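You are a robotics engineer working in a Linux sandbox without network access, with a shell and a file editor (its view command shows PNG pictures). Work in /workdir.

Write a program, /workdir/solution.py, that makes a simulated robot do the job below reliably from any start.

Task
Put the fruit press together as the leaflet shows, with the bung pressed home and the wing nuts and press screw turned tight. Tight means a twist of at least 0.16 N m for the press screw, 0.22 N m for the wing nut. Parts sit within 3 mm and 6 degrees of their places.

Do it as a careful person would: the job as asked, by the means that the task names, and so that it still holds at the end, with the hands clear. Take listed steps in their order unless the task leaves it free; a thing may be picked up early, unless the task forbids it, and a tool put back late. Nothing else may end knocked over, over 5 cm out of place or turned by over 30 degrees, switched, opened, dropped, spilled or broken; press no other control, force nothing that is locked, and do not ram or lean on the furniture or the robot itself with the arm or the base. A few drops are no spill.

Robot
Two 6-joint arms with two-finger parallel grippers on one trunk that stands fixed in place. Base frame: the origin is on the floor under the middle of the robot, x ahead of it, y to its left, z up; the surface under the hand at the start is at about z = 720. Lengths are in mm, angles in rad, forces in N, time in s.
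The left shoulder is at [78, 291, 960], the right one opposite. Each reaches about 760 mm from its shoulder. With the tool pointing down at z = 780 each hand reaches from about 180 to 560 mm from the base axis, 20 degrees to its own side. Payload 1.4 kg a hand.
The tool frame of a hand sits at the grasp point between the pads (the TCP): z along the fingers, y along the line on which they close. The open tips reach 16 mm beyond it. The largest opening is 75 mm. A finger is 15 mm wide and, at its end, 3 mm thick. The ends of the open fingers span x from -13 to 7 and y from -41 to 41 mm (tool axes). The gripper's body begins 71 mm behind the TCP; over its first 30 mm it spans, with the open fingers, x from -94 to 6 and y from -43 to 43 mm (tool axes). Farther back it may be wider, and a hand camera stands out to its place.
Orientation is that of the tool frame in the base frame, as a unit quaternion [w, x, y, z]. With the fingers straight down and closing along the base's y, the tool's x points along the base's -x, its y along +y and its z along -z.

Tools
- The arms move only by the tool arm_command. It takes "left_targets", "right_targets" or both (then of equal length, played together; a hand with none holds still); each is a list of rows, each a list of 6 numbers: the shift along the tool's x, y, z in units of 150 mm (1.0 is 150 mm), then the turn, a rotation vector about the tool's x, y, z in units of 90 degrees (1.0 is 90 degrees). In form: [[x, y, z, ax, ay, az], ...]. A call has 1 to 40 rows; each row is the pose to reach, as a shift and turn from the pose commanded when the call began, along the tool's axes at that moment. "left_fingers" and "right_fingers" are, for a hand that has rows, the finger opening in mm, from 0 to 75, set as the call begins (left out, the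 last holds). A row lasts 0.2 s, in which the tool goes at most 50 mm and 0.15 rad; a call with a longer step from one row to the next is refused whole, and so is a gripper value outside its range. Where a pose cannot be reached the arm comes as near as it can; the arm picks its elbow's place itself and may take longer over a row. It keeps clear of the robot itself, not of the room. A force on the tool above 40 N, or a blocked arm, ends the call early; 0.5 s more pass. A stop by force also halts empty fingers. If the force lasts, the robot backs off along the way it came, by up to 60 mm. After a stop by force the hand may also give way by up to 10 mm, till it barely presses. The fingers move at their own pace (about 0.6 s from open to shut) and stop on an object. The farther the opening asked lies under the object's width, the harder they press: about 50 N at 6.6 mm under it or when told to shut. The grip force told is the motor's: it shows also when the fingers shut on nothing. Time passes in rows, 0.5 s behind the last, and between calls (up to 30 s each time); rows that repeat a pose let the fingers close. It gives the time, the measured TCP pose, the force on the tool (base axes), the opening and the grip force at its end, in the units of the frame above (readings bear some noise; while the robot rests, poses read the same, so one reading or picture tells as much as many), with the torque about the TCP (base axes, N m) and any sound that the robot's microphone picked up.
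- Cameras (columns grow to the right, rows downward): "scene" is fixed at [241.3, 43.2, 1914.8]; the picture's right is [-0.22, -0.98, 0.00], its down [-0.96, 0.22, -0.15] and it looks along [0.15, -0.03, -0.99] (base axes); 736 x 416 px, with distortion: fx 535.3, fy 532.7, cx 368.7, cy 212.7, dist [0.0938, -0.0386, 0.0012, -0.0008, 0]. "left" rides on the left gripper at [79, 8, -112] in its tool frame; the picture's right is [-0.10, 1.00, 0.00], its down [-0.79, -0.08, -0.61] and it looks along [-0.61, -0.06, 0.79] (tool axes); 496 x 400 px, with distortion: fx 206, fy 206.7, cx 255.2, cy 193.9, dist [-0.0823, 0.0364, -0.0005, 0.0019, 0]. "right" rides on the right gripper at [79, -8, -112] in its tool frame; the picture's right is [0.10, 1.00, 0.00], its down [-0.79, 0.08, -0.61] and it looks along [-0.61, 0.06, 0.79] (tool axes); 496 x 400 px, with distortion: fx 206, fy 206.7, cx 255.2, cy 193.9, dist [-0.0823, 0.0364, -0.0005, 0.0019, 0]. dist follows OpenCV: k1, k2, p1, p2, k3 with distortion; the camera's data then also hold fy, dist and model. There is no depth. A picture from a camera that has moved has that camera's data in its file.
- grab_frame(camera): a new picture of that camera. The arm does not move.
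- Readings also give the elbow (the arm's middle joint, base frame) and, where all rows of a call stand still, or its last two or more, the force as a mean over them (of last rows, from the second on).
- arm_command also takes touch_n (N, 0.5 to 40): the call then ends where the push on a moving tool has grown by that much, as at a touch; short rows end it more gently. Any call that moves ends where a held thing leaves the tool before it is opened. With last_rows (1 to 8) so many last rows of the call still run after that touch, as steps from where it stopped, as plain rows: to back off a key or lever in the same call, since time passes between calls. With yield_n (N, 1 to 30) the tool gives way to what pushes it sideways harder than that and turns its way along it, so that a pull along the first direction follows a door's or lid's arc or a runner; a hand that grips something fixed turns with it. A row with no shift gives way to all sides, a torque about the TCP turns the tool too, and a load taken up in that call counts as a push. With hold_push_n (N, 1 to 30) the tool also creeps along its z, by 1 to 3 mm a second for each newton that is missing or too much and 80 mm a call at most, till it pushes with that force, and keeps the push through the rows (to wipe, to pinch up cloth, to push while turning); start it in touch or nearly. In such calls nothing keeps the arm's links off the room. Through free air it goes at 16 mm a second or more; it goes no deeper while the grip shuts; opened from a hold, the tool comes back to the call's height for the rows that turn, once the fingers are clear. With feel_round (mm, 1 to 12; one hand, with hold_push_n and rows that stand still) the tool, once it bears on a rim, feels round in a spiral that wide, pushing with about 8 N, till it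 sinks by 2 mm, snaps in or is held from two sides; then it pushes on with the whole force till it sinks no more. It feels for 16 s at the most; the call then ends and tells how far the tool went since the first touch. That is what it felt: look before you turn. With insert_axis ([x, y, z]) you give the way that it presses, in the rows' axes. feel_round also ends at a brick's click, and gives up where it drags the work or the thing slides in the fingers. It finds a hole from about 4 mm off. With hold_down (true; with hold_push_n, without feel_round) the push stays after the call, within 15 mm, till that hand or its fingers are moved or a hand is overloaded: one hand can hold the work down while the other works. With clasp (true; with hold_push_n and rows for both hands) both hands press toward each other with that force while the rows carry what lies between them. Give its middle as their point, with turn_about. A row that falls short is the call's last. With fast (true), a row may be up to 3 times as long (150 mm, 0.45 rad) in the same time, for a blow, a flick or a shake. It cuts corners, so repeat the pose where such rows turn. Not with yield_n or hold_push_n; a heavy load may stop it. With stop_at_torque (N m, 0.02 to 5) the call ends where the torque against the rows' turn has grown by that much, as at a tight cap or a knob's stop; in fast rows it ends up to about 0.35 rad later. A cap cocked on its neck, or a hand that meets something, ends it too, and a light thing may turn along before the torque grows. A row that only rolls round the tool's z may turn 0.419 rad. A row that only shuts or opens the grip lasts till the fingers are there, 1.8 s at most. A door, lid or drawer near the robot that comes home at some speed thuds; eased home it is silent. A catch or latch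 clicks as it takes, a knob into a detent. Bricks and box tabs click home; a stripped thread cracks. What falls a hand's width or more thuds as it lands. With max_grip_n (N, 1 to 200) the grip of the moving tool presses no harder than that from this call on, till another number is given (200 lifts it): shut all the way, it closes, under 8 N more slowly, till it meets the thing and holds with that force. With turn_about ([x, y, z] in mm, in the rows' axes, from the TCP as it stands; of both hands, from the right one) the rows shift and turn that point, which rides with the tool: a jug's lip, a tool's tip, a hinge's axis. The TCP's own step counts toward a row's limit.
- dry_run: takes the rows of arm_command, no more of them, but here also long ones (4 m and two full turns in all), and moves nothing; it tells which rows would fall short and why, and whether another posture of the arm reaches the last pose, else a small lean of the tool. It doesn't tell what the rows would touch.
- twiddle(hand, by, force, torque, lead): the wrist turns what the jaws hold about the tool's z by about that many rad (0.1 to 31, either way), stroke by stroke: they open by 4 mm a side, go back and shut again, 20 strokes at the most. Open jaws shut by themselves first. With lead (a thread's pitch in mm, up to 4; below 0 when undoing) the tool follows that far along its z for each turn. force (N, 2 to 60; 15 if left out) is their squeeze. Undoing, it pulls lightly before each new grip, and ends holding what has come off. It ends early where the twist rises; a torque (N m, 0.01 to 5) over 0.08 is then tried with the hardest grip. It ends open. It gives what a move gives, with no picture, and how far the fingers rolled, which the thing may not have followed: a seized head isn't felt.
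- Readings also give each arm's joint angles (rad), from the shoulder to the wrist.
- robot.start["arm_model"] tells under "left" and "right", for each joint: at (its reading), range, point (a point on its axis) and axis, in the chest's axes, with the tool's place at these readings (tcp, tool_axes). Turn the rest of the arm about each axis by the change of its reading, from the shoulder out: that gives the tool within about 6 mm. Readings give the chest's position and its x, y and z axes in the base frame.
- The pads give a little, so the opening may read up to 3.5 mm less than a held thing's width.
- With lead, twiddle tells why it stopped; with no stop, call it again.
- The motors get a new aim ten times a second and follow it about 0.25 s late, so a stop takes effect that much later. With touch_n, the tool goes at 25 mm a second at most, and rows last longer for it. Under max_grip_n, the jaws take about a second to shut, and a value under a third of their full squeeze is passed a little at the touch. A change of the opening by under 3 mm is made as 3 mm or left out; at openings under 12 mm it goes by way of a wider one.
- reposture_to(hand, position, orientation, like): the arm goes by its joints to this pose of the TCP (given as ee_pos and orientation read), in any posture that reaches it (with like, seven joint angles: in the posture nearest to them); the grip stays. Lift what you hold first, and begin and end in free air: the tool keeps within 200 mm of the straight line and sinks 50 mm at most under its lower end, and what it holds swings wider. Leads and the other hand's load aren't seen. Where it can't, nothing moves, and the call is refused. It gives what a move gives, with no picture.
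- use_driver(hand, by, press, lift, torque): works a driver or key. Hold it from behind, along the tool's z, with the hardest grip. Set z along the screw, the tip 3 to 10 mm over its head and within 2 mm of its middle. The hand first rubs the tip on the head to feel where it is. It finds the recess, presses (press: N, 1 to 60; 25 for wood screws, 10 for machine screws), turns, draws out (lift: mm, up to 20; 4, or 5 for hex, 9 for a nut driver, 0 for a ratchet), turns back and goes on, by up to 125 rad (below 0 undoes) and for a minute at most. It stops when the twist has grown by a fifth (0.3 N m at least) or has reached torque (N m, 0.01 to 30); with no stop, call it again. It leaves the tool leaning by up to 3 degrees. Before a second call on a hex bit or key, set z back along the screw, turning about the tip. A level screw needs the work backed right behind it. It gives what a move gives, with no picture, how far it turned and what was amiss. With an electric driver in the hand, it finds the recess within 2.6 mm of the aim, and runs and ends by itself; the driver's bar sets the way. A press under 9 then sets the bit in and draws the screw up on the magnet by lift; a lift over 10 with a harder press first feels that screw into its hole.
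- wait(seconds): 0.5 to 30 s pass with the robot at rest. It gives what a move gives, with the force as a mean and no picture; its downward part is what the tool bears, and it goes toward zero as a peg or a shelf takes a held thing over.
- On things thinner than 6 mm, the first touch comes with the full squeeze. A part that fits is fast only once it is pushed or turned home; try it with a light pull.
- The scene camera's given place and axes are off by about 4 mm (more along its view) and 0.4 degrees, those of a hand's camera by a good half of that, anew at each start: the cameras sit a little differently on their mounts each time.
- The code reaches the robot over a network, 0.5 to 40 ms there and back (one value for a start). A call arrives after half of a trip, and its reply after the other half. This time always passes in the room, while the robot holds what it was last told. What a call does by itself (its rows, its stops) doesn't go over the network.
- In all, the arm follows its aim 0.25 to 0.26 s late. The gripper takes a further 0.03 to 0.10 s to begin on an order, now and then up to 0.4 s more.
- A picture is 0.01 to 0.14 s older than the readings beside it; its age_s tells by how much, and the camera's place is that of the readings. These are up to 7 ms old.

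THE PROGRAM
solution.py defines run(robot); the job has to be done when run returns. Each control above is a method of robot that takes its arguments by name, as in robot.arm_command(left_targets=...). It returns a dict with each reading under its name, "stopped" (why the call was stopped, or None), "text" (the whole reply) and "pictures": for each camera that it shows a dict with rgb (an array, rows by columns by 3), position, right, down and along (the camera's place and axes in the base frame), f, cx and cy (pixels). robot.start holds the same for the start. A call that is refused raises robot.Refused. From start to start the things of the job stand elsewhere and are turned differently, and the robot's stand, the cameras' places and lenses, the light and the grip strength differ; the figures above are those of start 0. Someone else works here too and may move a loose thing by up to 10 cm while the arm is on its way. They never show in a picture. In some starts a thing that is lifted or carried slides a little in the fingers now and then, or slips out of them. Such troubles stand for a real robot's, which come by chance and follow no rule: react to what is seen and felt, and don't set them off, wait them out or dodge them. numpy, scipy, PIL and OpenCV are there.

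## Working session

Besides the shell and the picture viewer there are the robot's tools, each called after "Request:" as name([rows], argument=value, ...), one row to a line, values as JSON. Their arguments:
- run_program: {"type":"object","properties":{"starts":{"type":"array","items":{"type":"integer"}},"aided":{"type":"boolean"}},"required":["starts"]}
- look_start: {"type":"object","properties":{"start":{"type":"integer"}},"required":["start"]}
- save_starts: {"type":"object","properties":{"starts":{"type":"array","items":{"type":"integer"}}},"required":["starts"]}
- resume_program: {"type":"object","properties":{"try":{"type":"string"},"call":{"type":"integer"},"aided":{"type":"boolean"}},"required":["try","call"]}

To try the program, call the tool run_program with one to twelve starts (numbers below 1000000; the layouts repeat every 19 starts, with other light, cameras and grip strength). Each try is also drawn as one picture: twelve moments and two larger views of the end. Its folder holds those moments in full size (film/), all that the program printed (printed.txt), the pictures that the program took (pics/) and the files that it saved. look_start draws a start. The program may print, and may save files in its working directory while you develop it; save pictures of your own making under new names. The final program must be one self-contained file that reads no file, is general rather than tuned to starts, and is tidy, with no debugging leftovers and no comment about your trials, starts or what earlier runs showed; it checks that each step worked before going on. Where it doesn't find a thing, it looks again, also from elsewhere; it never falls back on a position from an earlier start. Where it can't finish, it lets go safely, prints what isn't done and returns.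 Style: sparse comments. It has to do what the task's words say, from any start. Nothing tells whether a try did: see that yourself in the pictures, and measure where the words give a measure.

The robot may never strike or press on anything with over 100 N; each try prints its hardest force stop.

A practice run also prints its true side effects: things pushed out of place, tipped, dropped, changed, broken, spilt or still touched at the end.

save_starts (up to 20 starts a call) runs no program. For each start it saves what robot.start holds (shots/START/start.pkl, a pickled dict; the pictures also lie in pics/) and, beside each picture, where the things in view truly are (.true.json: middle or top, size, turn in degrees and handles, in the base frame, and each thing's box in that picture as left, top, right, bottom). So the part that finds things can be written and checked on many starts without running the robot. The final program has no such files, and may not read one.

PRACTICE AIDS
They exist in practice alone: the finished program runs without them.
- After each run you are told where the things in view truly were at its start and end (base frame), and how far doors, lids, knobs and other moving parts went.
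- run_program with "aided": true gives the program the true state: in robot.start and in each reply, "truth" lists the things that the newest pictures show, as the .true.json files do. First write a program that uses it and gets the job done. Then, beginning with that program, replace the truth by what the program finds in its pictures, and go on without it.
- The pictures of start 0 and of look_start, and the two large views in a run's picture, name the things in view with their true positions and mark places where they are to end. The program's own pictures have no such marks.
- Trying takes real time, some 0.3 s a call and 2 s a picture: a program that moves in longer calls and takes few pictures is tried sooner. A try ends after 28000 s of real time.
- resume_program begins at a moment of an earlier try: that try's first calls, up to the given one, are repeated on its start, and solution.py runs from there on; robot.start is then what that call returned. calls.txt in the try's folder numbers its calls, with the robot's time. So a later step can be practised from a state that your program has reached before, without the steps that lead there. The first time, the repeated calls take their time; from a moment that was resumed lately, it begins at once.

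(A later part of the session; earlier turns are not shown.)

```bash
cd /workdir; cat src/h_carry.py
```

```text
# ---------------------------------------------------------------- taking and putting

HOVER, SHUT = 8.0, 1.5
TIP = np.array([2.5, 0, 11.0])


class Carrier(Hands):
    def spot(self, arm, thing):
        """Looks at a thing that is to be taken, and at its neighbours."""
        room, root = self.room, thing.holder or thing
        view = self.look(arm, root)
        if thing.holder:
            room.adjust([view], {thing: spread(0.7, 0.7, 0.5, 1.5, 1.5, 2)}, reaches=(2, 1.5))
        elif len(thing.part.rests) > 1 and thing.part.small:
            room.reconsider(view, thing, 0.25)
        elif thing.part.alike:
            room.refine([view], thing)
        fit, count = room.agreement([view], thing)
        dbg("  spot", thing, fit, count, room.tint([view], thing))
        dbg_view(room, view)
        place = thing.middle
        for other in room.known():
            if other.holder is None and other not in (self.base, self.leaflet):
                if np.linalg.norm(other.middle - place) < 130 + other.part.size and room.absent(view, other):
                    dbg("  absent", other)
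                    other.lose()
        if thing.found and count > 20 and fit < 0.25:
            thing.lose()
        if self.lost():
            raise Failed(f"the {self.lost()[0].part.name} is not where it was")

    def clear_above(self, thing, tool, gap):
        """By how much the tool must rise to have its fingers just above the thing."""
        return float(np.clip(thing.corners[:, 2].max() + 10 - carry(tool, fingertips(gap))[:, 2].min(), 10, 45))

    def grip(self, arm, thing, grasp, width, pinch=False):
        """Goes down on the thing and shuts the fingers; a pinch is gentle, and of any width."""
        rise, opening = Stop(thing.pose).rise, width + (PINCH_SPARE if pinch else SPARE)
        self.trying = arm, thing.pose @ grasp
        self.travel(arm, arm.solve(shift(z=rise) @ thing.pose @ grasp), opening)
        close = self.clear_above(thing, thing.pose @ grasp, opening)
        for height in (close, 0):
            planned = thing.pose @ grasp
            self.spot(arm, thing)
            goal = thing.pose @ grasp
            cramped = self.planner.crowd_cost(arm, goal[None], np.array([opening]), Stop(thing.pose), [thing], -0.7)
            if cramped[0] >= NO_WAY or np.abs(displacement(planned, goal) * np.repeat([1, 40], 3)).max() > 10:
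                self.trying = None
                raise Failed(f"the {thing.part.name} lies otherwise")
            if not height:
                arm.settle(shift(z=close) @ goal, 1.2, TIP)
            arm.line(shift(z=height) @ goal, 20 if height else 8, free=bool(height))
        arm.settle(goal, 1.0, TIP, 2, free=False)
        dbg("  at grasp", arm.miss(goal))
        low = carry(goal, fingertips(opening))[:, 2].min() - thing.corners[:, 2].min()
        if thing.part.slim and low < 5:
            arm.follow(arm.solve(pose(p=np.outer([0.5, 1], -(low + 2) * UP)) @ goal), (TIP, -1.0 * UP), False)
            dbg("  on table", arm.miss(goal), low)
            arm.fingers(0, max_grip_n=12 if pinch else 200)
        error = offset(inv(arm.pose) @ goal) * [1, 0, 1, 0, 1, 0]
        arm.relax(0, max_grip_n=12 if pinch else 200)
        dbg("  gap", arm.gap, width, arm.miss(goal))
        if arm.gap < SHUT or not pinch and not -5 < arm.gap - width < 2.5:
            arm.fingers(opening)
            raise Failed(f"the {thing.part.name} was missed")
        thing.hand_to(arm, nudge(error) @ inv(grasp))
        arm.cargo, arm.held_gap, arm.held_at, arm.mishaps = thing, arm.gap, arm.pose, 0

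    def take(self, arm, thing, grasp, width, pinch=False):
        aside, rise = self.planner.way_out(thing), Stop(thing.pose).rise
        self.grip(arm, thing, grasp, width, pinch)
        if aside.any():
            dbg("  aside", aside)
            arm.line(pose(p=aside) @ arm.pose, 8, free=False)
        arm.line(shift(z=rise) @ arm.pose, 15, free=False)

    def make_way(self, thing, plan):
        """Sets aside a loose part without which the plan can be made. Tells whether there was one."""
        places = {other: other.local for other in self.room.known()
                  if other.holder is None and other.part.holds and other is not thing and other not in self.waiting}
        for other in places:
            other.local = None
        best = plan()
        for other in sorted(places, key=lambda other: -other.part.size) if best else []:
            other.local = places[other]
            still = plan()
            best, other.local = still or best, other.local if still else None
        blockers = [other for other in places if other.local is None] if best else []
        for other in places:
            other.local = places[other]
        if blockers:
            dbg("MAKE WAY", blockers[0])
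            self.waiting.append(thing)
            self.place(blockers[0], self.planner.set_downs(blockers[0], [thing.middle, best[-1].where[:3, 3], self.base.middle]))
            self.waiting.pop()
        return bool(blockers)

    def rake(self, thing):
        """Pushes a thing along the table with a stave. It has to be looked for afterwards."""
        staves = sorted((stave for stave in self.staves if stave.holder is self.rack),
                        key=lambda stave: np.linalg.norm(stave.middle - self.base.middle))
        for stave, (start, way) in ((stave, rake) for stave in staves[:4] for rake in self.planner.rakes(thing, stave)[:8]):
            stop, pocket = Stop(inv(self.base.pose) @ start, self.base, 36), Stop(stave.local, self.rack, 25)
            taste = functools.partial(self.planner.way_cost, stop, way)
            if self.planner.plan(stave, [stop], (), taste):
                break
        else:
            raise Failed(f"no way to take the {thing.part.name}")
        dbg("RAKE", start, way)
        arm, stop, goal = self.bring(stave, [stop], (), taste)
        self.lower(arm, goal, stop.entry)
        arm.line(pose(p=way) @ goal, 5, free=False)
        dbg("  raked", arm.miss(pose(p=way) @ goal, arm.foot))
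        arm.line(pose(p=stop.rise * UP - 8 * unit(way)) @ arm.pose, 12, free=False)
        thing.put(pose(p=way) @ thing.pose)
        thing.lose()
        self.place(stave, [pocket])

    def shove(self, thing):
        """Takes a thing that can't be taken properly by any hold to a better place."""
        slim, planner = thing.part.slim, self.planner
        stops = planner.set_downs(thing) if slim else planner.roomier(thing)
        plan = planner.plan(thing, stops, rough=True)
        if plan:
            _, arm, grasp, width, stop = plan
            (self.take if slim else self.grip)(arm, thing, grasp, width, pinch=slim)
            self.put_down(arm, stop, slim)
        elif not self.make_way(thing, lambda: planner.plan(thing, stops, rough=True)):
            self.rake(thing)
        self.find()

    def put_down(self, arm, stop, lifted=True):
        """Sets down what the hand holds, however it sits in the fingers. It has to be looked for afterwards."""
        thing, goal = arm.cargo, stop.where @ inv(arm.cargo.local)
        if lifted:
            self.travel(arm, arm.solve(shift(z=stop.rise) @ goal))
        arm.line(goal, 10, free=False)
        self.release(arm, stop)
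        thing.lose()

    def put_aside(self, arm):
        """Sets down what the hand holds, in the open if it can, else where it was taken."""
        thing = arm.cargo
        taken = arm.held_at @ thing.local
        plan = self.planner.plan(thing, [Stop(place) for place in self.planner.free_places(thing, taken)])
        self.put_down(arm, plan[-1] if plan else Stop(taken))

    def inspect(self, arm, view):
        """Fits the held thing to the view. It may have slid in the fingers."""
        room, thing = self.room, arm.cargo
        before, results = thing.local, []
        drop, swing = grid(np.arange(-3, 14, 1.0), span(30, 1.5)).T
        down = unit(-arm.pose[2, :3] * [1, 0, 1])
        for slides in (None, pose(ry(swing), np.outer(drop, down))):
            thing.local = before
            if slides is not None:
                room.choose([view], thing, arm.pose @ slides @ before, 1.0)
            room.adjust([view], {thing: spread_about(arm.pose, thing.pose, x=1.2, y=1, z=1.2, ax=1, ay=4, az=1)})
            results.append((*room.agreement([view], thing), thing.local))
        fit, count, thing.local = results[int(results[1][0] > 1.15 * results[0][0] + 3 / (results[0][1] + 1))]
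        dbg("  in hand", offset(thing.local @ inv(before)) * np.repeat([1, 57.3], 3), results[0][0], results[1][0], count)
        dbg_view(room, view)

    def sight(self, arm, stop):
        """Looks at the held thing and its place together; gives the tool's pose that puts it there."""
        self.inspect(arm, self.look(arm, stop.on))
        return stop.where @ inv(arm.cargo.local)

    def approach(self, arm, stop):
        """Brings the held thing to just above the place where it enters."""
        top, above = shift(z=stop.rise) @ stop.where @ inv(arm.cargo.local), shift(z=stop.entry + HOVER)
        self.trying = arm, stop.where @ inv(arm.cargo.local)
        self.travel(arm, arm.solve(top if stop.peek is None else pose(p=stop.peek) @ top))
        goal = self.sight(arm, stop)
        if stop.peek is not None:
            arm.line(shift(z=stop.rise) @ goal, 12)
        arm.line(above @ goal, 12)
        for _ in range(3 if stop.on else 0):
            goal = self.sight(arm, stop)
            if arm.miss(above @ goal, arm.foot)[2] > HOVER - 2:
                arm.line(shift(z=HOVER + 4) @ arm.pose, 8, free=False)
            dbg("  off", arm.miss(above @ goal, arm.foot))
            near = np.linalg.norm(arm.miss(goal, arm.foot)[:2]) < 4
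            arm.settle(above @ goal, 0.7, arm.foot)
            if near:
                break
        dbg("  settled", arm.miss(above @ goal, arm.foot))
        return goal

    def wiggle(self, arm, goal, radius, push=2.0):
        """Takes the foot of the held thing round a circle, bearing down lightly."""
        turns = np.linspace(0, 2 * np.pi, 9)[:-1]
        circle = radius * np.c_[np.cos(turns), np.sin(turns), 0 * turns]
        arm.follow(arm.solve(pose(p=np.r_[circle, 0.6 * circle, [[0, 0, 0]]]) @ goal), (arm.foot, -push * UP), False)

    def lower(self, arm, goal, entry):
        """Lowers the held thing into its place, feeling round where it catches, or at least till it can be let go."""
        radii, drift = [1.2, 2, 2, 3, 3, 4, 2.5, 1.5], np.zeros(3)
        left = -arm.miss(goal, arm.foot)[2]
        if not entry:
            arm.line(goal, 5, free=False)
            return arm.follow(arm.solve(pose(p=np.outer([-2, -4, -6], UP)) @ goal), (arm.foot, -0.5 * UP), False, 2)
        while left > 2.5:
            if np.linalg.norm(arm.miss(goal, arm.foot)[:2]) > 7:
                raise Failed(f"the {arm.cargo.part.name} went astray")
            height = max(left - (HOVER + 10 if left > entry else 20), -2)
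            arm.line(pose(p=drift + height * UP) @ goal, 5 if left > entry else 8, free=False)
            left = -arm.miss(goal, arm.foot)[2]
            dbg("  lower", height, arm.miss(goal, arm.foot), arm.force)
            caught = left
            while left > max(height, 0) + 3.2 and left > caught - 4:
                if not radii and left < entry - 8:
                    return
                if not radii:
                    raise Failed(f"the {arm.cargo.part.name} doesn't go in")
                if left > entry - 4:
                    drift[:2] = np.clip(drift + 0.6 * arm.miss(goal, arm.foot), -6, 6)[:2]
                self.wiggle(arm, pose(p=drift + max(left - 4, -2) * UP) @ goal, radii.pop(0))
                left = -arm.miss(goal, arm.foot)[2]
                dbg("  wiggle", arm.miss(goal, arm.foot), arm.force)
            if height < 0 and left < 3.2:
                return
            drift[:] = 0

    def back_out(self, arm, thing):
        """Draws the open fingers out from under the thing, if they are there."""
        hand, back = arm.balls(arm.q, arm.gap)[:-13], -unit(arm.pose[:3, 2] * [1, 1, 0])
        lifts = np.outer(np.arange(0, 40, 3), [0, 0, 1, 0])[:, None]
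        for distance in range(0, 60, 3):
            room = self.room.clearance(hand + lifts + np.r_[distance * back, 0], [thing], floor=False).min()
            if room > (7 if distance else -2.5):
                break
        if distance:
            dbg("  back out", distance)
            arm.line(pose(p=distance * back) @ arm.pose, 6, free=False)

    def release(self, arm, stop, sure=False):
        """Lets go and, unless sure of it, looks whether the thing sits in its seat."""
        thing = arm.cargo
        arm.relax()
        arm.cargo, aside = None, (thing.pose - stop.where)[:3, 3] * [1, 1, 0] * (stop.on is None)
        thing.put(pose(p=aside) @ (stop.where if stop.lands is None else stop.lands), stop.on)
        arm.fingers(arm.gap + stop.spare + 1.5)
        self.back_out(arm, thing)
        top = shift(z=stop.rise) @ arm.pose
        arm.line(shift(z=self.clear_above(thing, arm.pose, arm.gap) + 8) @ arm.pose, 8, free=False)
        if stop.on and not sure:
            self.check(self.look(arm, stop.on), thing, stop.entry)
        arm.line(top, 20, free=False)

    def empty_hands(self, keep=None):
        """Puts back what the hands hold, but for the thing to keep."""
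        for arm in self.arms:
            if arm.cargo not in (None, keep):
                self.put_aside(arm)
                self.find()

    def bring(self, thing, goals, middles=(), taste=None):
        """Carries the thing to just above one of the goals, if need be putting it down to take it anew."""
        self.empty_hands(thing)
        for _ in range(7):
            self.need(thing)
            plan = self.planner.plan(thing, goals, middles, taste)
            if plan is None:
                if thing.holder in self.arms:
                    self.empty_hands()
                elif not self.make_way(thing, lambda: self.planner.plan(thing, goals, middles, taste)):
                    self.shove(thing)
                continue
            _, arm, grasp, width, stop = plan
            if arm.cargo is None:
                self.take(arm, thing, grasp, width)
            goal = self.approach(arm, stop)
            if stop in goals:
                return arm, stop, goal
            self.lower(arm, goal, stop.entry)
            self.release(arm, stop)
        raise Failed(f"the {thing.part.name} can't be taken the right way")

    def place(self, thing, goals, middles=(), taste=None):
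        if any(goal.holds(thing) for goal in goals):
            return
        arm, stop, goal = self.bring(thing, goals, middles, taste)
        self.lower(arm, goal, stop.entry)
        self.release(arm, stop)

    def check(self, view, thing, entry):
        """Makes sure that a thing sits in its place, and not above or beside it."""
        room, seat, results = self.room, thing.pose, []
        for shifts in ([[0, 0, 0]], np.outer(np.arange(5, entry + 12, 1.5), UP)):
            room.choose([view], thing, pose(p=shifts) @ seat, 1.0)
            room.adjust([view], {thing: spread(0.7, 0.7, 1.5, 1.5, 1.5, 1)})
            fit, count = room.agreement([view], *room.family(thing.holder))
            results.append((*room.agreement([view], thing), fit * (count + 3), room.evidence(view, thing), thing.pose))
            dbg("PLACED", thing, offset(inv(seat) @ thing.pose) * np.repeat([1, 57.3], 3), *room.agreement([view], thing))
            thing.put(seat, thing.holder)
        dbg_view(room, view)
        (fit, count, hits, *seated), (high_fit, _, high_hits, *raised) = results
        dbg("  hits", hits, high_hits)
        evidence, where = raised if high_fit > 1.15 * fit + 3 / (count + 1) and high_hits > hits + 1 else seated
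        if evidence < 0.4:
            thing.lose()
            raise Failed(f"the {thing.part.name} is not in its place")
        if where[2, 3] > seat[2, 3] + 4:
            thing.put(where, thing.holder)
            raise Failed(f"the {thing.part.name} is not seated")

    def withdraw(self):
        """After a mishap: takes the hands straight up, and puts down what is badly held."""
        for arm in self.arms:
            low = carry(arm.pose, fingertips(arm.gap))[:, 2].min()
            if arm.cargo and arm.gap < SHUT:
                arm.cargo.lose()
                arm.cargo = None
            if not arm.cargo and arm.gap > SHUT and arm.squeeze > 5:
                arm.relax(arm.gap + 12)
            if arm.cargo:
                low = min(low, arm.cargo.corners[:, 2].min())
            if low < ABOVE_ALL - 10:
                arm.line(shift(z=ABOVE_ALL - low) @ arm.pose, 15, free=False)
            arm.mishaps += 1
            if arm.cargo and (abs(arm.gap - arm.held_gap) > 4 or arm.mishaps > 3):
                self.put_aside(arm)

    def attempt(self, step, *details):
        """Does a step; after a mishap, again and by preference in another way."""
        self.planner.shunned = []
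        for tries_left in range(14, -1, -1):
            try:
                self.trying, self.waiting = None, []
                self.withdraw()
                self.find()
                return step(*details)
            except Failed as why:
                dbg("FAILED", why)
                self.planner.shunned += [self.trying] if self.trying else []
                for thing in self.room.things:
                    thing.sought = False
                if not tries_left:
                    raise
```

```bash
cd /workdir; cat src/f_plan.py src/g_job.py
```

```text
# ---------------------------------------------------------------- planning

# Where on the pads a part is taken (tool x and z), and what that costs.
BITES = ((-2, 3, 0.0), (0, 8, 0.15), (3, 11.5, 0.5), (0, 11.5, 0.5))
NO_WAY = 1e3
ABOVE_ALL = TABLE + 135
NEAR_EDGE = 300.0
SPARE, PINCH_SPARE = 14.0, 9.0


def fingertips(gap):
    """The corners of the fingers' ends and of the gripper's body, in the tool frame."""
    half = np.asarray(gap, float)[..., None, None] / 2
    corners = np.array([[8, 2, 16], [-5, 2, 16], [-94, 26, -48.0]]) + half * [0, 1, 0]
    return np.concatenate([corners, corners * [1, -1, 1]], -2)


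def grasps_of(part, holds, room, arm):
    """All ways to take a part by these holds: tool poses in its frame, widths and costs."""
    poses, widths, costs = [], [], []
    spins = pose(pointing(0, np.arange(-180, 180, 5.0)))
    for (frame, width, cost), flip, (x, z, extra) in itertools.product(holds, (0, 180), BITES):
        ways = frame @ pose(rz(flip)) @ spins @ shift(-x, 0, -z)
        hand = arm.hand_balls(width + 10)
        balls = np.concatenate([carry(ways, hand[:, :3]), np.tile(hand[:, 3:], (len(ways), 1, 1))], -1)
        ways = ways[room.clearance(balls, [Thing(part, np.eye(4))], 3, floor=False) > 2.5]
        poses += list(ways)
        widths += [width] * len(ways)
        costs += [cost + extra] * len(ways)
    return np.array(poses), np.array(widths), np.array(costs)


def pinches_of(thing):
    """Ways to pinch a slim thing anyhow as it lies, also with the hand leaned sideways."""
    yaw, lean, tilt = grid(np.arange(0, 360, 7.5), (-30, -20, -10, 0, 10, 20, 30), np.arange(-30, 60, 5)).T
    points = (carry(thing.pose, np.r_[thing.part.corners, thing.part.points]) - thing.middle) @ rz(yaw)
    points *= np.abs(points[..., :1]) < 22
    low, high = points.min(1), points.max(1)
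    widths, centres = (high - low)[:, 1], thing.middle + (rz(yaw) @ (low + high)[..., None])[..., 0] / 2
    tools = pose(rz(yaw) @ rx(lean) @ pointing(0, tilt), centres) @ shift(-1.5, 0, -11.5)
    lift = thing.corners[:, 2].min() + 2 - carry(tools, fingertips(widths + PINCH_SPARE))[..., 2].min(1)
    tools[:, 2, 3] += np.maximum(lift, 0)
    costs, usable = (widths - widths.min()) / 25 + (lean / 40) ** 2 + np.maximum(lift, 0) / 6, (lift < 7) & (widths < 62)
    return inv(thing.pose) @ tools[usable], widths[usable], costs[usable]


class Stop:
    """A pose in which a part is put down or taken up. It is reached from above, the last way (entry) in touch."""

    def __init__(self, local, on=None, entry=0.0, lands=None, cost=0.0, spare=8.0, peek=None):
        self.local, self.on, self.entry, self.cost, self.spare = local, on, entry, cost, spare
        self.lands, self.peek = lands, peek

    @property
    def where(self):
        return self.local if self.on is None else self.on.pose @ self.local

    def holds(self, thing):
        """Whether the thing is here already."""
        if not thing.found or self.on is None or thing.holder is not self.on:
            return False
        error = (thing.pose - (self.where if self.lands is None else self.lands))[:3, 3]
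        return np.linalg.norm(error[:2]) < 2 and error[2] < 3 and slant(thing.pose) < 5

    @property
    def rise(self):
        return max(self.entry + 24, ABOVE_ALL - self.where[2, 3])


class Planner:
    def __init__(self, room):
        self.room, self.grasps, self.shunned = room, {}, []
        trunk = Part("trunk", None, 0, 0)
        trunk.slab(300, 800, 0, 215, 0, 0, x=12)
        self.fixtures = [Thing(trunk.finish(), on_table(0, 0))]

    def obstacles(self, *apart):
        return [thing for thing in self.room.known() if thing not in apart] + self.fixtures

    def clearance(self, arm, q, gap):
        """How far the arm and its load keep from all things, and from the height to which any loose thing reaches."""
        balls = arm.balls(q, gap)[..., :-13, :]
        links = arm.link_balls(q)[..., 5:, :]
        if arm.cargo:
            part = arm.cargo.part
            points = carry(arm.tool(q) @ arm.cargo.local, np.r_[part.corners, part.spots])
            balls = np.concatenate([balls, np.concatenate([points, 0 * points[..., :1]], -1)], -2)
        balls = np.concatenate([balls, links], -2)
        above = (balls[..., 2] - balls[..., 3]).min(-1) - ABOVE_ALL + 45
        return np.minimum(self.room.clearance(balls, self.obstacles(arm.cargo), 30.0), above)

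    def route(self, arm, goal, gap):
        """Corners of a way in joint space that keeps off everything."""
        start, lift = arm.q, np.array([0, -1, 0, 1, 0, 0.0])
        low, high = arm.chain.limits.T + [[0.08], [-0.08]]
        rooms = self.clearance(arm, np.array([start, goal]), gap)
        ends = arm.chain.fk(np.array([start, goal]))

        def clear(corners, most):
            for a, b in zip([start, *corners], corners):
                path = np.linspace(a, b, int(np.abs(b - a).max() / 0.05) + 3)
                apart = np.linalg.norm(arm.chain.fk(path)[:, None, :2, 3] - ends[:, :2, 3], axis=-1)
                need = np.minimum((rooms - 2 + 0.15 * apart).min(1), most)
                if (self.clearance(arm, path, gap) < need).any():
                    return False
            return True

        def length(corners):
            return np.linalg.norm(np.diff([start, *corners], axis=0) * [3, 3, 2, 1, 1, 0.7], axis=1).sum()

        def climbs(q):
            straight = arm.chain.ik(pose(p=np.outer([40, 80, 120], UP)) @ arm.chain.fk(q))
            steps = [[]] + [list(straight[:k + 1]) for k in np.flatnonzero(arm.margin(straight) > 0.03)]
            return steps + [way + [np.clip([q, *way][-1] + by * lift, low, high)] for way in steps[:3] for by in (0.12, 0.3)]

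        rng, ups, downs = np.random.default_rng(0), climbs(start), [way[::-1] + [goal] for way in climbs(goal)]
        ways = sorted((up + down for up in ups for down in downs), key=length)
        middles = np.clip((start + goal) / 2 + 0.35 * lift + rng.normal(0, [0.25, 0.25, 0.3, 0.4, 0.3, 0.5], (120, 6)), low, high)
        ways += sorted((ups[rng.integers(len(ups))] + [q] + downs[rng.integers(len(downs))]
                        for q in middles[middles[:, 2] > 0.5]), key=length)
        for most, corners in itertools.product((22, 10), ways):
            if clear(corners, most):
                return corners
        raise Failed("no free way for the arm")

    def way_out(self, thing):
        """The least shift along the table after which the thing can be lifted past what overhangs it."""
        points, others = carry(thing.pose, thing.part.points), self.obstacles(thing)
        if thing.holder is None:
            for distance in (0, 8, 16, 24, 32, 40):
                shifts = at_height(ngon(distance, 12), 0)
                lifts = (points + shifts[:, None])[:, None] + np.outer(np.arange(3, 45, 8), UP)[:, None]
                rooms = [self.room.room_at(lift.reshape(-1, 3), others) for lift in lifts[:12 if distance else 1]]
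                if max(rooms) > (3 if distance else 0):
                    return shifts[np.argmax(rooms)]
        return np.zeros(3)

    def slides(self, thing, farthest):
        """For each direction, the shifts along the table that are open to the thing, with the room that they gain."""
        points, others = carry(thing.pose, thing.part.points), self.obstacles(thing)
        first = self.room.room_at(points, others)
        for direction in at_height(ngon(1, 24), 0):
            steps = []
            for way in np.outer(np.arange(8, farthest + 1, 8), direction):
                room = self.room.room_at(points + way, others)
                if room < min(first - 1, 3) or thing.middle[0] + way[0] < NEAR_EDGE:
                    break
                steps.append((min(room, 25) - first - 0.1 * np.linalg.norm(way), way))
            if steps:
                yield steps

    def roomier(self, thing):
        """Places close by with more room, to which the thing can be slid."""
        steps = sorted(itertools.chain(*self.slides(thing, 40)), key=lambda step: -step[0])
        return [Stop(pose(p=way) @ thing.pose) for _, way in steps[:3]]

    def rakes(self, thing, stave):
        """How an upright stave can shift the thing to more room, best first: its first pose and its way."""
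        options, others = [], self.obstacles(thing, stave)
        for steps, aside in itertools.product(self.slides(thing, 96), (0, -4, 4, -7, 7)):
            ahead = unit(steps[0][1])
            start = thing.middle + ahead * (((thing.corners - thing.middle) @ ahead).min() - 13)
            start = pose(rz(heading(ahead)), np.r_[start[:2], thing.corners[:, 2].min() + 3]) @ shift(y=aside)
            for gain, way in [(0, -8 * ahead), (0, 0 * ahead), *steps]:
                if self.room.room_at(carry(start, stave.part.points) + way + 8 * ahead, others) < 2.5:
                    break
                options.append((gain - 0.2 * abs(aside), start, way + 8 * ahead))
        return [option[1:] for option in sorted(options, key=lambda option: -option[0]) if option[0] > 4]

    def way_cost(self, stop, way, arm, tools):
        """What it costs to go on along the table from these tool poses."""
        cost = np.zeros(len(tools))
        for moved in (pose(p=way) @ tools, pose(p=way / 2) @ tools):
            cost += self.reach_cost(arm, moved, stop.rise)
            free = cost < NO_WAY
            if free.any():
                cost[free] += self.crowd_cost(arm, moved[free], np.full(free.sum(), 20), stop, [])
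        return cost

    def free_places(self, thing, lie, step=45, keep_off=()):
        """For each turn of the thing, lying so, its poses on the open table that suit the one arm, the other and both."""
        y0, y1 = self.room.area[2:]
        spots = at_height(grid(np.arange(NEAR_EDGE + 20, 520, 20), np.arange(y0 + 120, y1 - 120, 20)), TABLE + 20)
        reaches = np.array([np.abs(np.linalg.norm((spots - arm.chain.shoulder)[:, :2], axis=1) - 340) for arm in self.room.arms])
        lie = pose(p=-np.r_[carry(lie, thing.part.middle)[:2], carry(lie, thing.part.corners)[:, 2].min()]) @ lie
        bulk = thing.part.middle + grid(*(span(half, 30) for half in thing.part.halves))
        footprint, places = np.unique((carry(lie, bulk) * [1, 1, 0]).round(), axis=0), []
        for yaw in range(0, 360, step):
            points = spots[:, None] + footprint @ rz(yaw).T
            rooms = self.room.clearance(np.dstack([points, 0 * points[..., 0]]), self.obstacles(thing), 95, floor=False)
            usable = (rooms > 25) & (points[..., 0].min(1) > NEAR_EDGE)
            for point in keep_off:
                rooms -= 3 * np.maximum(170 - np.linalg.norm((points - point)[..., :2], axis=2).min(1), 0)
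            best = {np.argmax(np.where(usable, rooms - 0.3 * reach, -np.inf)) for reach in (*reaches, reaches.max(0))}
            places += [on_table(*spots[k, :2], yaw) @ lie for k in best if usable[k]]
        return places

    def set_downs(self, thing, keep_off=()):
        return [Stop(place) for place in self.free_places(thing, thing.resting, 45, keep_off)]

    def lay_downs(self, thing):
        return [Stop(place, spare=12) for place in self.free_places(thing, thing.part.rests[-1][0], 30)]

    def reach_cost(self, arm, tools, rise):
        cost = 0.0
        for height in (0, rise):
            margin = arm.margin(arm.solve(shift(z=height) @ tools, exact=False))
            cost = np.maximum(cost, np.where(margin < 0.07, NO_WAY, 4 * np.maximum(0.35 - margin, 0) ** 2 / 0.35))
        return cost

    def crowd_cost(self, arm, tools, gaps, stop, apart, least=0.8):
        """What the nearness of other things costs on the way straight up from these tool poses, and for the view."""
        cost = np.zeros(len(tools))
        for height in np.r_[0, np.arange(12, stop.rise + 20, 25).clip(None, stop.rise)]:
            open_ = np.flatnonzero(cost < NO_WAY)
            if len(open_):
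                lifted = shift(z=height) @ tools[open_]
                balls = arm.balls(arm.solve(lifted, exact=False), gaps[open_], lifted)
                room = self.room.clearance(np.delete(balls, np.s_[-13:-8], 1), self.obstacles(*apart), 20, floor=False)
                floor = (balls[..., 2] - balls[..., 3]).min(1) - TABLE
                price = 1.5 * (1 - room / 20) ** 3 + np.maximum(1 - floor / 4, 0)
                cost[open_] = np.maximum(cost[open_], np.where((room < least) | (floor < 2 * least - 1.6), NO_WAY, price))
        ahead = carry(shift(z=25) @ tools @ arm.lens, [[0, 0, 30]])
        view = self.room.clearance(np.dstack([ahead, 0 * ahead[..., 0]]), self.obstacles(*apart), 45, floor=False)
        return cost + 1.5 * (1 - view / 45)

    def plan(self, thing, goals, middles=(), taste=None, rough=False):
        """The first carry of the cheapest chain of carries: its cost, arm, grasp, width and where it ends."""
        part, arms, pinched = thing.part, self.room.arms, rough and thing.part.slim
        if (part, rough) not in self.grasps:
            self.grasps[part, rough] = grasps_of(part, part.holds + part.pinches * rough, self.room, arms[0])
        poses, widths, costs = pinches_of(thing) if pinched else self.grasps[part, rough]
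        holder = thing.holder if thing.holder in arms else None
        if holder:
            poses, widths, costs = np.r_[poses, [inv(thing.local)]], np.r_[widths, holder.gap + 2], np.r_[costs, 0]
        n = len(poses)
        stops = [Stop(thing.pose, spare=PINCH_SPARE if pinched else SPARE), *middles, *goals]
        ends = np.arange(len(stops)) > len(middles)
        puts = [stop.where for stop in stops]
        takes = [where if stop.lands is None else stop.lands for stop, where in zip(stops, puts)]
        edge = np.array([[8, 0, 16, 1], [-5, 0, 16, 1], [-94, 0, -48, 1], [100, 0, -125, 1.0]]).T

        def first_guess(where, stop):
            tools = where @ poses
            above = (tools[:, 2] @ edge).min(1) > TABLE - 0.5
            cost = np.full((len(arms), n), NO_WAY)
            for row, arm in zip(cost, arms):
                row[above] = self.reach_cost(arm, tools[above], stop.rise)
                for tool in [tool for user, tool in self.shunned if user is arm]:
                    near = np.linalg.norm(tools[:, :3, 3] - tool[:3, 3], axis=1) < 20
                    row += 0.7 * near * ((tools[:, :3, :3] * tool[:3, :3]).sum((1, 2)) > 2.9)
            return cost.ravel()

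        table = np.full((2, len(stops), len(arms) * n), NO_WAY)
        for i, stop in enumerate(stops):
            if i:
                table[1, i] = first_guess(puts[i], stop) + stop.cost
            if i and not ends[i]:
                table[0, i] = table[1, i] - stop.cost if stop.lands is None else first_guess(takes[i], stop)
            elif i and taste:
                table[1, i] += np.concatenate([taste(arm, puts[i] @ poses) for arm in arms])
        if not holder:
            table[0, 0] = first_guess(takes[0], stops[0])
        checked = table >= NO_WAY
        if holder:
< truncated lines 268-301 >
...], poses[g % n], widths[g % n], stops[end]
        return None


# ---------------------------------------------------------------- looking and moving

# Tool place, heading and tilt of the left hand's first looks; the right hand's are their mirror image.
SURVEY = (((340, 400, 1000), 0, 0), ((470, 330, 1010), -25, 22), ((340, 150, 1000), 20, 0),
          ((420, 60, 1010), -15, 28), ((330, 60, 990), -75, 5))
PARK = ((230, 520, 1010), 10, 5)


class Hands:
    def __init__(self, robot):
        self.robot = robot
        self.left, self.right = self.arms = [Arm(robot, side) for side in ("left", "right")]
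        self.left.other, self.right.other = self.right, self.left
        self.scene = Mount(robot.start["pictures"]["scene"])
        self.room = room = Room(self.arms)
        self.planner, self.trying, self.waiting = Planner(room), None, []
        self.base, self.rack, self.cage, self.beam, self.ram, self.strainer, self.block, self.bung, self.leaflet = (
            room.add(make()) for make in
            (make_base, make_rack, make_cage, make_beam, make_ram, make_strainer, make_block, make_bung, make_leaflet))
        stave, nut = make_stave(), make_nut()
        self.staves = [room.add(stave, pocket, self.rack) for pocket in POCKETS]
        self.nuts = [room.add(nut), room.add(nut)]
        self.screw = room.add(make_screw(), pose(rz(90), (0, 0, 4)), self.block)

    def view(self, picture, arm=None):
        mount = arm or self.scene
        q = arm and arm.chain.ik(camera_pose(picture) @ inv(arm.lens)) - TRAIL * arm.slack
        balls = np.vstack([other.balls(other.q, other.gap) for other in self.arms])
        eye = arm.pose @ arm.lens @ nudge(arm.errors[11:]) if arm else mount.camera(q, mount.errors)
        balls = np.c_[carry(inv(eye), balls[:, :3]), balls[:, 3] + (1.5 if arm else 8)]
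        return View(picture, mount, q, balls[np.linalg.norm(balls[:, :3], axis=1) > balls[:, 3] + 25])

    def snap(self, arm=None):
        name = arm.side if arm else "scene"
        return self.view(self.robot.grab_frame(camera=name)["pictures"][name], arm)

    def look(self, arm, at=None):
        """A picture by the hand's camera. Laid over the press and the thing, it corrects the hand's place."""
        room, view = self.room, self.snap(arm)
        if at is None:
            return view
        given, place, before, results = view.pose, at.local, at.pose, []
        seated = at.rides(self.base)
        loose = spread(0.7, 0.7, 0.2, az=0.6) if seated else spread(2, 2, 0.2, az=150 / at.part.size)
        movers = {} if at is self.base else {at: loose}
        press = room.family(self.base)
        shown = list(dict.fromkeys(press + room.family(at)))
        for coarse in (False, True):
            view.pose, at.local = given, place
            if coarse and seated:
                room.swivel(view, shown, 1.5)
            elif coarse:
                room.choose([view], at, pose(p=grid(span(5, 1), span(5, 1), span(2, 1))) @ before, 1.0)
                level = shift(z=before[2, 3] - at.pose[2, 3])
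                view.pose = level @ view.pose
                at.put(level @ at.pose, at.holder)
            room.adjust([view], movers, press, reaches=(3.5, 2.5, 1.5))
            results.append((np.prod(room.agreement([view], *shown)), view.pose, at.local))
        _, view.pose, at.local = max(results, key=lambda result: result[0])
        if seated:
            view.pose, at.local = before @ inv(at.pose) @ view.pose, place
        arm.correction = view.pose @ inv(given) @ arm.correction
        dbg("  camera", (arm.pose - inv(arm.correction) @ arm.pose)[:3, 3], np.degrees(angle_axis(arm.correction[:3, :3])), results[0][0], results[1][0], movers and at)
        return view

    def posture(self, arm, place, yaw, tilt):
        return arm.chain.ik(pose(pointing(arm.sign * yaw, tilt), np.multiply(place, [1, arm.sign, 1])))

    def park(self, arm):
        q = self.posture(arm, *PARK)
        if np.abs(arm.q - q).max() > 0.1:
            arm.sweep(self.planner.route(arm, q, arm.gap))

    def travel(self, arm, q, fingers=None):
        if arm.margin(q) < -0.05:
            raise Failed("the place is out of reach")
        self.park(arm.other)
        arm.correction = np.eye(4)
        arm.sweep(self.planner.route(arm, q, max(arm.gap, fingers or 0)), fingers=fingers, rest=2)

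    def tour(self, arm, lean):
        """Pictures of the whole table by the hand's camera."""
        shots = []
        for place, yaw, tilt in SURVEY:
            arm.sweep([self.posture(arm, place, yaw + lean, tilt + abs(lean) / 2)], fingers=75, rest=2)
            shots.append(self.snap(arm))
        arm.tone = np.median([view.table_tone() for view in shots], 0) - 0.1
        arm.sweep([self.posture(arm, (380, 300, 1030), 0, 15), self.posture(arm, *PARK)])
        return shots

    def survey(self):
        """Finds all things, and with them the errors of the arms and cameras."""
        room = self.room
        views = [self.view(self.robot.start["pictures"]["scene"])]
        for arm in self.arms:
            arm.sweep([self.posture(arm, *PARK)])
        views.append(self.snap())
        self.scene.tone = views[-1].table_tone()
        large = [self.base, self.rack, self.cage, self.beam, self.ram, self.strainer, self.block]
        for lean in (0, 20, -20):
            shots = {arm: self.tour(arm, lean) for arm in self.arms}
            for least in (0.42, 0.42, 0.36, 0.3):
                for thing in large:
                    if not thing.found:
                        room.search(views, thing, least=least)
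                for arm in self.arms:
                    views += self.align(arm, shots[arm], views, [thing for thing in large if thing.found])
                if all(thing.found for thing in large) and (least < 0.4 or not any(shots.values())):
                    break
            if self.base.found and all(arm.aligned for arm in self.arms):
                break
        else:
            raise Failed("the press was not found")
        x, y, yaw = grid(span(7, 1.2), span(7, 1.2), span(3, 1)).T
        room.choose(views, self.base, self.base.pose @ pose(rz(yaw), np.c_[x, y, 0 * x]), 1.0)
        room.area = WORK_AREA[:2] + around(self.base.middle, 510)[2:]
        self.find_leaflet(views)
        for thing in large:
            if thing is not self.base and not (thing.found and room.search(views, thing, around(thing.middle, 75))):
                room.search(views, thing)
        room.adjust(views, {thing: spread(5, 5, 0.3, az=2) for thing in large if thing.found}, reaches=(4, 3, 3, 2, 2, 1.5), learn=True)
        sides = [self.base.pose @ pose(rz(yaw)) for yaw in (0, 180)]
        self.base.put(min(sides, key=lambda M: room.shade(views, carry(M, [DRAIN, 0, FLOOR - 2]))))
        for thing in (*self.nuts, self.bung):
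            room.search(views, thing, least=0.33)
        dbg("SURVEY", self)
        with contextlib.suppress(Failed):
            self.find(views)

    def find_leaflet(self, views):
        middle = self.base.pose[:2, 3] + [190, 150]
        self.leaflet.put(on_table(*middle))
        for half, step, blur in (((130, 260, 18), (14, 14, 4.5), 3.0), ((14, 14, 4), (3, 3, 1), 1.0)):
            x, y, yaw = grid(*map(span, half, step)).T
            poses = self.leaflet.pose @ pose(rz(yaw), np.c_[x, y, 0 * x])
            self.room.choose(self.room.best_views(views, carry(self.leaflet.pose, [50, 0, 110]), 20, 2) + views[1:2],
                             self.leaflet, poses, blur)
        self.room.adjust(views, {self.leaflet: spread(5, 5, az=2)})
        dbg("leaflet", self.leaflet, self.room.agreement(views, self.leaflet))

    def align(self, arm, shots, views, things):
        """Takes from shots those that can be laid over the things, and returns them."""
        room, good, merits = self.room, [], {}
        marks = [member for thing in things for member in room.family(thing)]
        for view in sorted(shots, key=lambda view: -len(room.outline(view, marks)[0])):
            guide = good or [other for other in views if other.mount is arm]
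            errors, doubt = arm.errors, arm.doubt
            if guide:
                room.adjust(guide, {}, marks, reaches=(1.5,), learn=True)
            view.pose = arm.camera(view.q, arm.errors)
            arm.errors, arm.doubt = errors, doubt
            room.swivel(view, marks, 3.5 if guide else 8.0)
            room.adjust([view], {}, marks, reaches=(5, 4, 3, 2))
            fits, counts = np.transpose([room.agreement([view], thing) for thing in things])
            merits[view] = fits @ counts / (counts.sum() + 30)
            dbg("  align", arm.side, merits[view], fits, counts)
            good = [other for other in merits if merits[other] > max(0.42, 0.8 * max(merits.values()))]
        shots[:] = [view for view in shots if view not in good]
        arm.aligned |= bool(good)
        if arm.aligned:
            room.adjust(views + good, {thing: spread(5, 5, 0.3, az=2) for thing in things}, marks)
        return good

    def vantage(self, point, distances, apart_from=None):
        """Takes a hand to where its camera sees the point well, and returns that arm."""
        options, probes = [], point + np.r_[at_height(ngon(12, 5), 3), [6 * UP]]
        things = [thing for thing in self.room.known() if np.linalg.norm(thing.middle - point) > 5]
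        yaw, tilt, distance = grid(np.arange(-160, 161, 20), np.arange(-45, 46, 10), distances).T
        for arm in self.arms:
            tools = pose(pointing(yaw, tilt), point) @ pose(p=-arm.lens[:3, 3] - np.outer(distance, [-0.25, 0, 0.97]))
            stack = arm.solve(tools, exact=False)
            cost = distance / 60 + np.abs(tilt + 10) / 30 + 0.2 * np.abs(stack - arm.q).sum(1)
            usable = arm.margin(stack) > 0.22
            options += [(price, arm, q, eye) for price, q, eye in zip(cost[usable], stack[usable], carry(tools[usable], [arm.lens[:3, 3]])[:, 0])]
        options = [(price + 1.5 * self.room.hidden(eye, probes, things).sum(), arm, q) for price, arm, q, eye in options
                   if apart_from is None or np.linalg.norm(eye - apart_from) > 80]
        for price, arm, q in sorted(options, key=lambda option: option[0]):
            if price < 11 and self.planner.clearance(arm, q, arm.gap) > 20:
                self.travel(arm, q)
                return arm
        return None

    def lost(self):
        """The things without a place that have not been looked for since."""
        return [thing for thing in self.room.things if thing.local is None and not thing.sought]

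    def need(self, thing):
        if not thing.found:
            raise Failed(f"the {thing.part.name} was not found")

    def find(self, earlier=()):
        """Looks for the things without a place, from one side after another."""
        refuted = []
        for view in self.lookouts(earlier) if self.lost() else ():
            for thing in self.lost():
                if self.discover(view, thing, refuted):
                    place = thing.middle
                    dbg("FIND?", thing)
                    if not self.confirm(view, thing):
                        refuted.append(place)
                        thing.local = thing.holder = None
                dbg("FIND", thing)
            dbg_view(self.room, view)
            if not self.lost():
                return
        for thing in self.lost():
            thing.sought = True

    def discover(self, view, thing, refuted):
        """Looks for a thing in a picture: in its last seat, close by, anywhere on the table, and on other things."""
        room = self.room
        if thing.last_seen is None:
            return room.search([view], thing, WORK_AREA, TABLE, 0.45, refuted)
        local, holder = thing.last_place
        if isinstance(holder, Thing) and holder.found:
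            thing.local, thing.holder = local, holder
            doubted = any(np.linalg.norm(thing.middle - place) < 5 for place in refuted)
            if thing.part.pitch:
                room.choose([view], thing, thing.pose @ pose(rz(np.arange(0, 180, 5))), 1.0)
            room.adjust([view], {thing: spread(2, 2, 1, az=2)})
            if not doubted and room.evidence(view, thing, 0) > 0.55:
                return True
        thing.local = thing.holder = None
        if any(room.search([view], thing, area, TABLE, least, refuted)
               for area, least in ((around(thing.last_seen, 140), 0.36), (WORK_AREA, 0.45))):
            return True
        ledges = [(self.base, FLOOR, 85), (self.rack, 29, 85), (self.beam, 15.5, 115)]
        for ledge, height, half in ledges[:3 if thing.part.small else int(thing.part.size < 55)]:
            if ledge.found and ledge is not thing:
                level = ledge.pose[2, 3] + height
                if room.search([view], thing, around(ledge.middle, half), level, 0.45, refuted):
                    if room.room_at(np.r_[thing.middle[:2], level - 3], [ledge]) < 0:
                        return True
                    thing.local = None
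        return False

    def confirm(self, view, thing):
        """Takes a second, closer look at a thing that was found."""
        arm = self.vantage(thing.middle, np.array([140, 190, 250]) + thing.part.size, view.eye)
        if arm is None:
            return thing.middle[0] > WORK_AREA[0]
        view = self.look(arm, thing.holder)
        dbg_view(self.room, view)
        if thing.holder:
            return self.room.evidence(view, thing) > 0.4
        return self.room.reconsider(view, thing, 0.33)

    def lookouts(self, earlier):
        """Pictures from where the hands are, from above, and then of what is still unseen of the table."""
        room, (x0, x1, y0, y1) = self.room, self.room.area
        cells = at_height(grid(np.arange(x0 + 40, x1, 15), np.arange(y0 + 30, y1, 15)), TABLE + 10)
        cells[np.linalg.norm((cells - self.base.middle)[:, :2], axis=1) < 90, 2] += FLOOR
        cells = cells[room.clearance(np.c_[cells, 0 * cells[:, 0]][:, None], room.known(), floor=False) > 6]
        wanted = np.ones(len(cells))
        for thing in self.lost():
            if thing.last_seen is not None:
                wanted += 30 * np.exp(-(np.linalg.norm((cells - thing.last_seen)[:, :2], axis=1) / 130) ** 4)
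        near = np.linalg.norm(cells[:, None] - cells, axis=2) < 60

        def seen(view):
            wanted[(np.linalg.norm(cells - view.eye, axis=1) < 480) & ~room.covered(view, cells)] *= 0.25
            return view

        for view in earlier:
            seen(view)
        for arm in [] if earlier else sorted(self.arms, key=lambda arm: arm.pose[2, 3]) + [None]:
            yield self.look(arm)
        for _ in range(16):
            centre = np.argmax(wanted * (near @ wanted))
            wanted[centre] = 0
            arm = self.vantage(cells[centre], (200, 260, 330))
            if arm:
                yield seen(self.look(arm))
            else:
                wanted[near[centre]] *= 0.5
```

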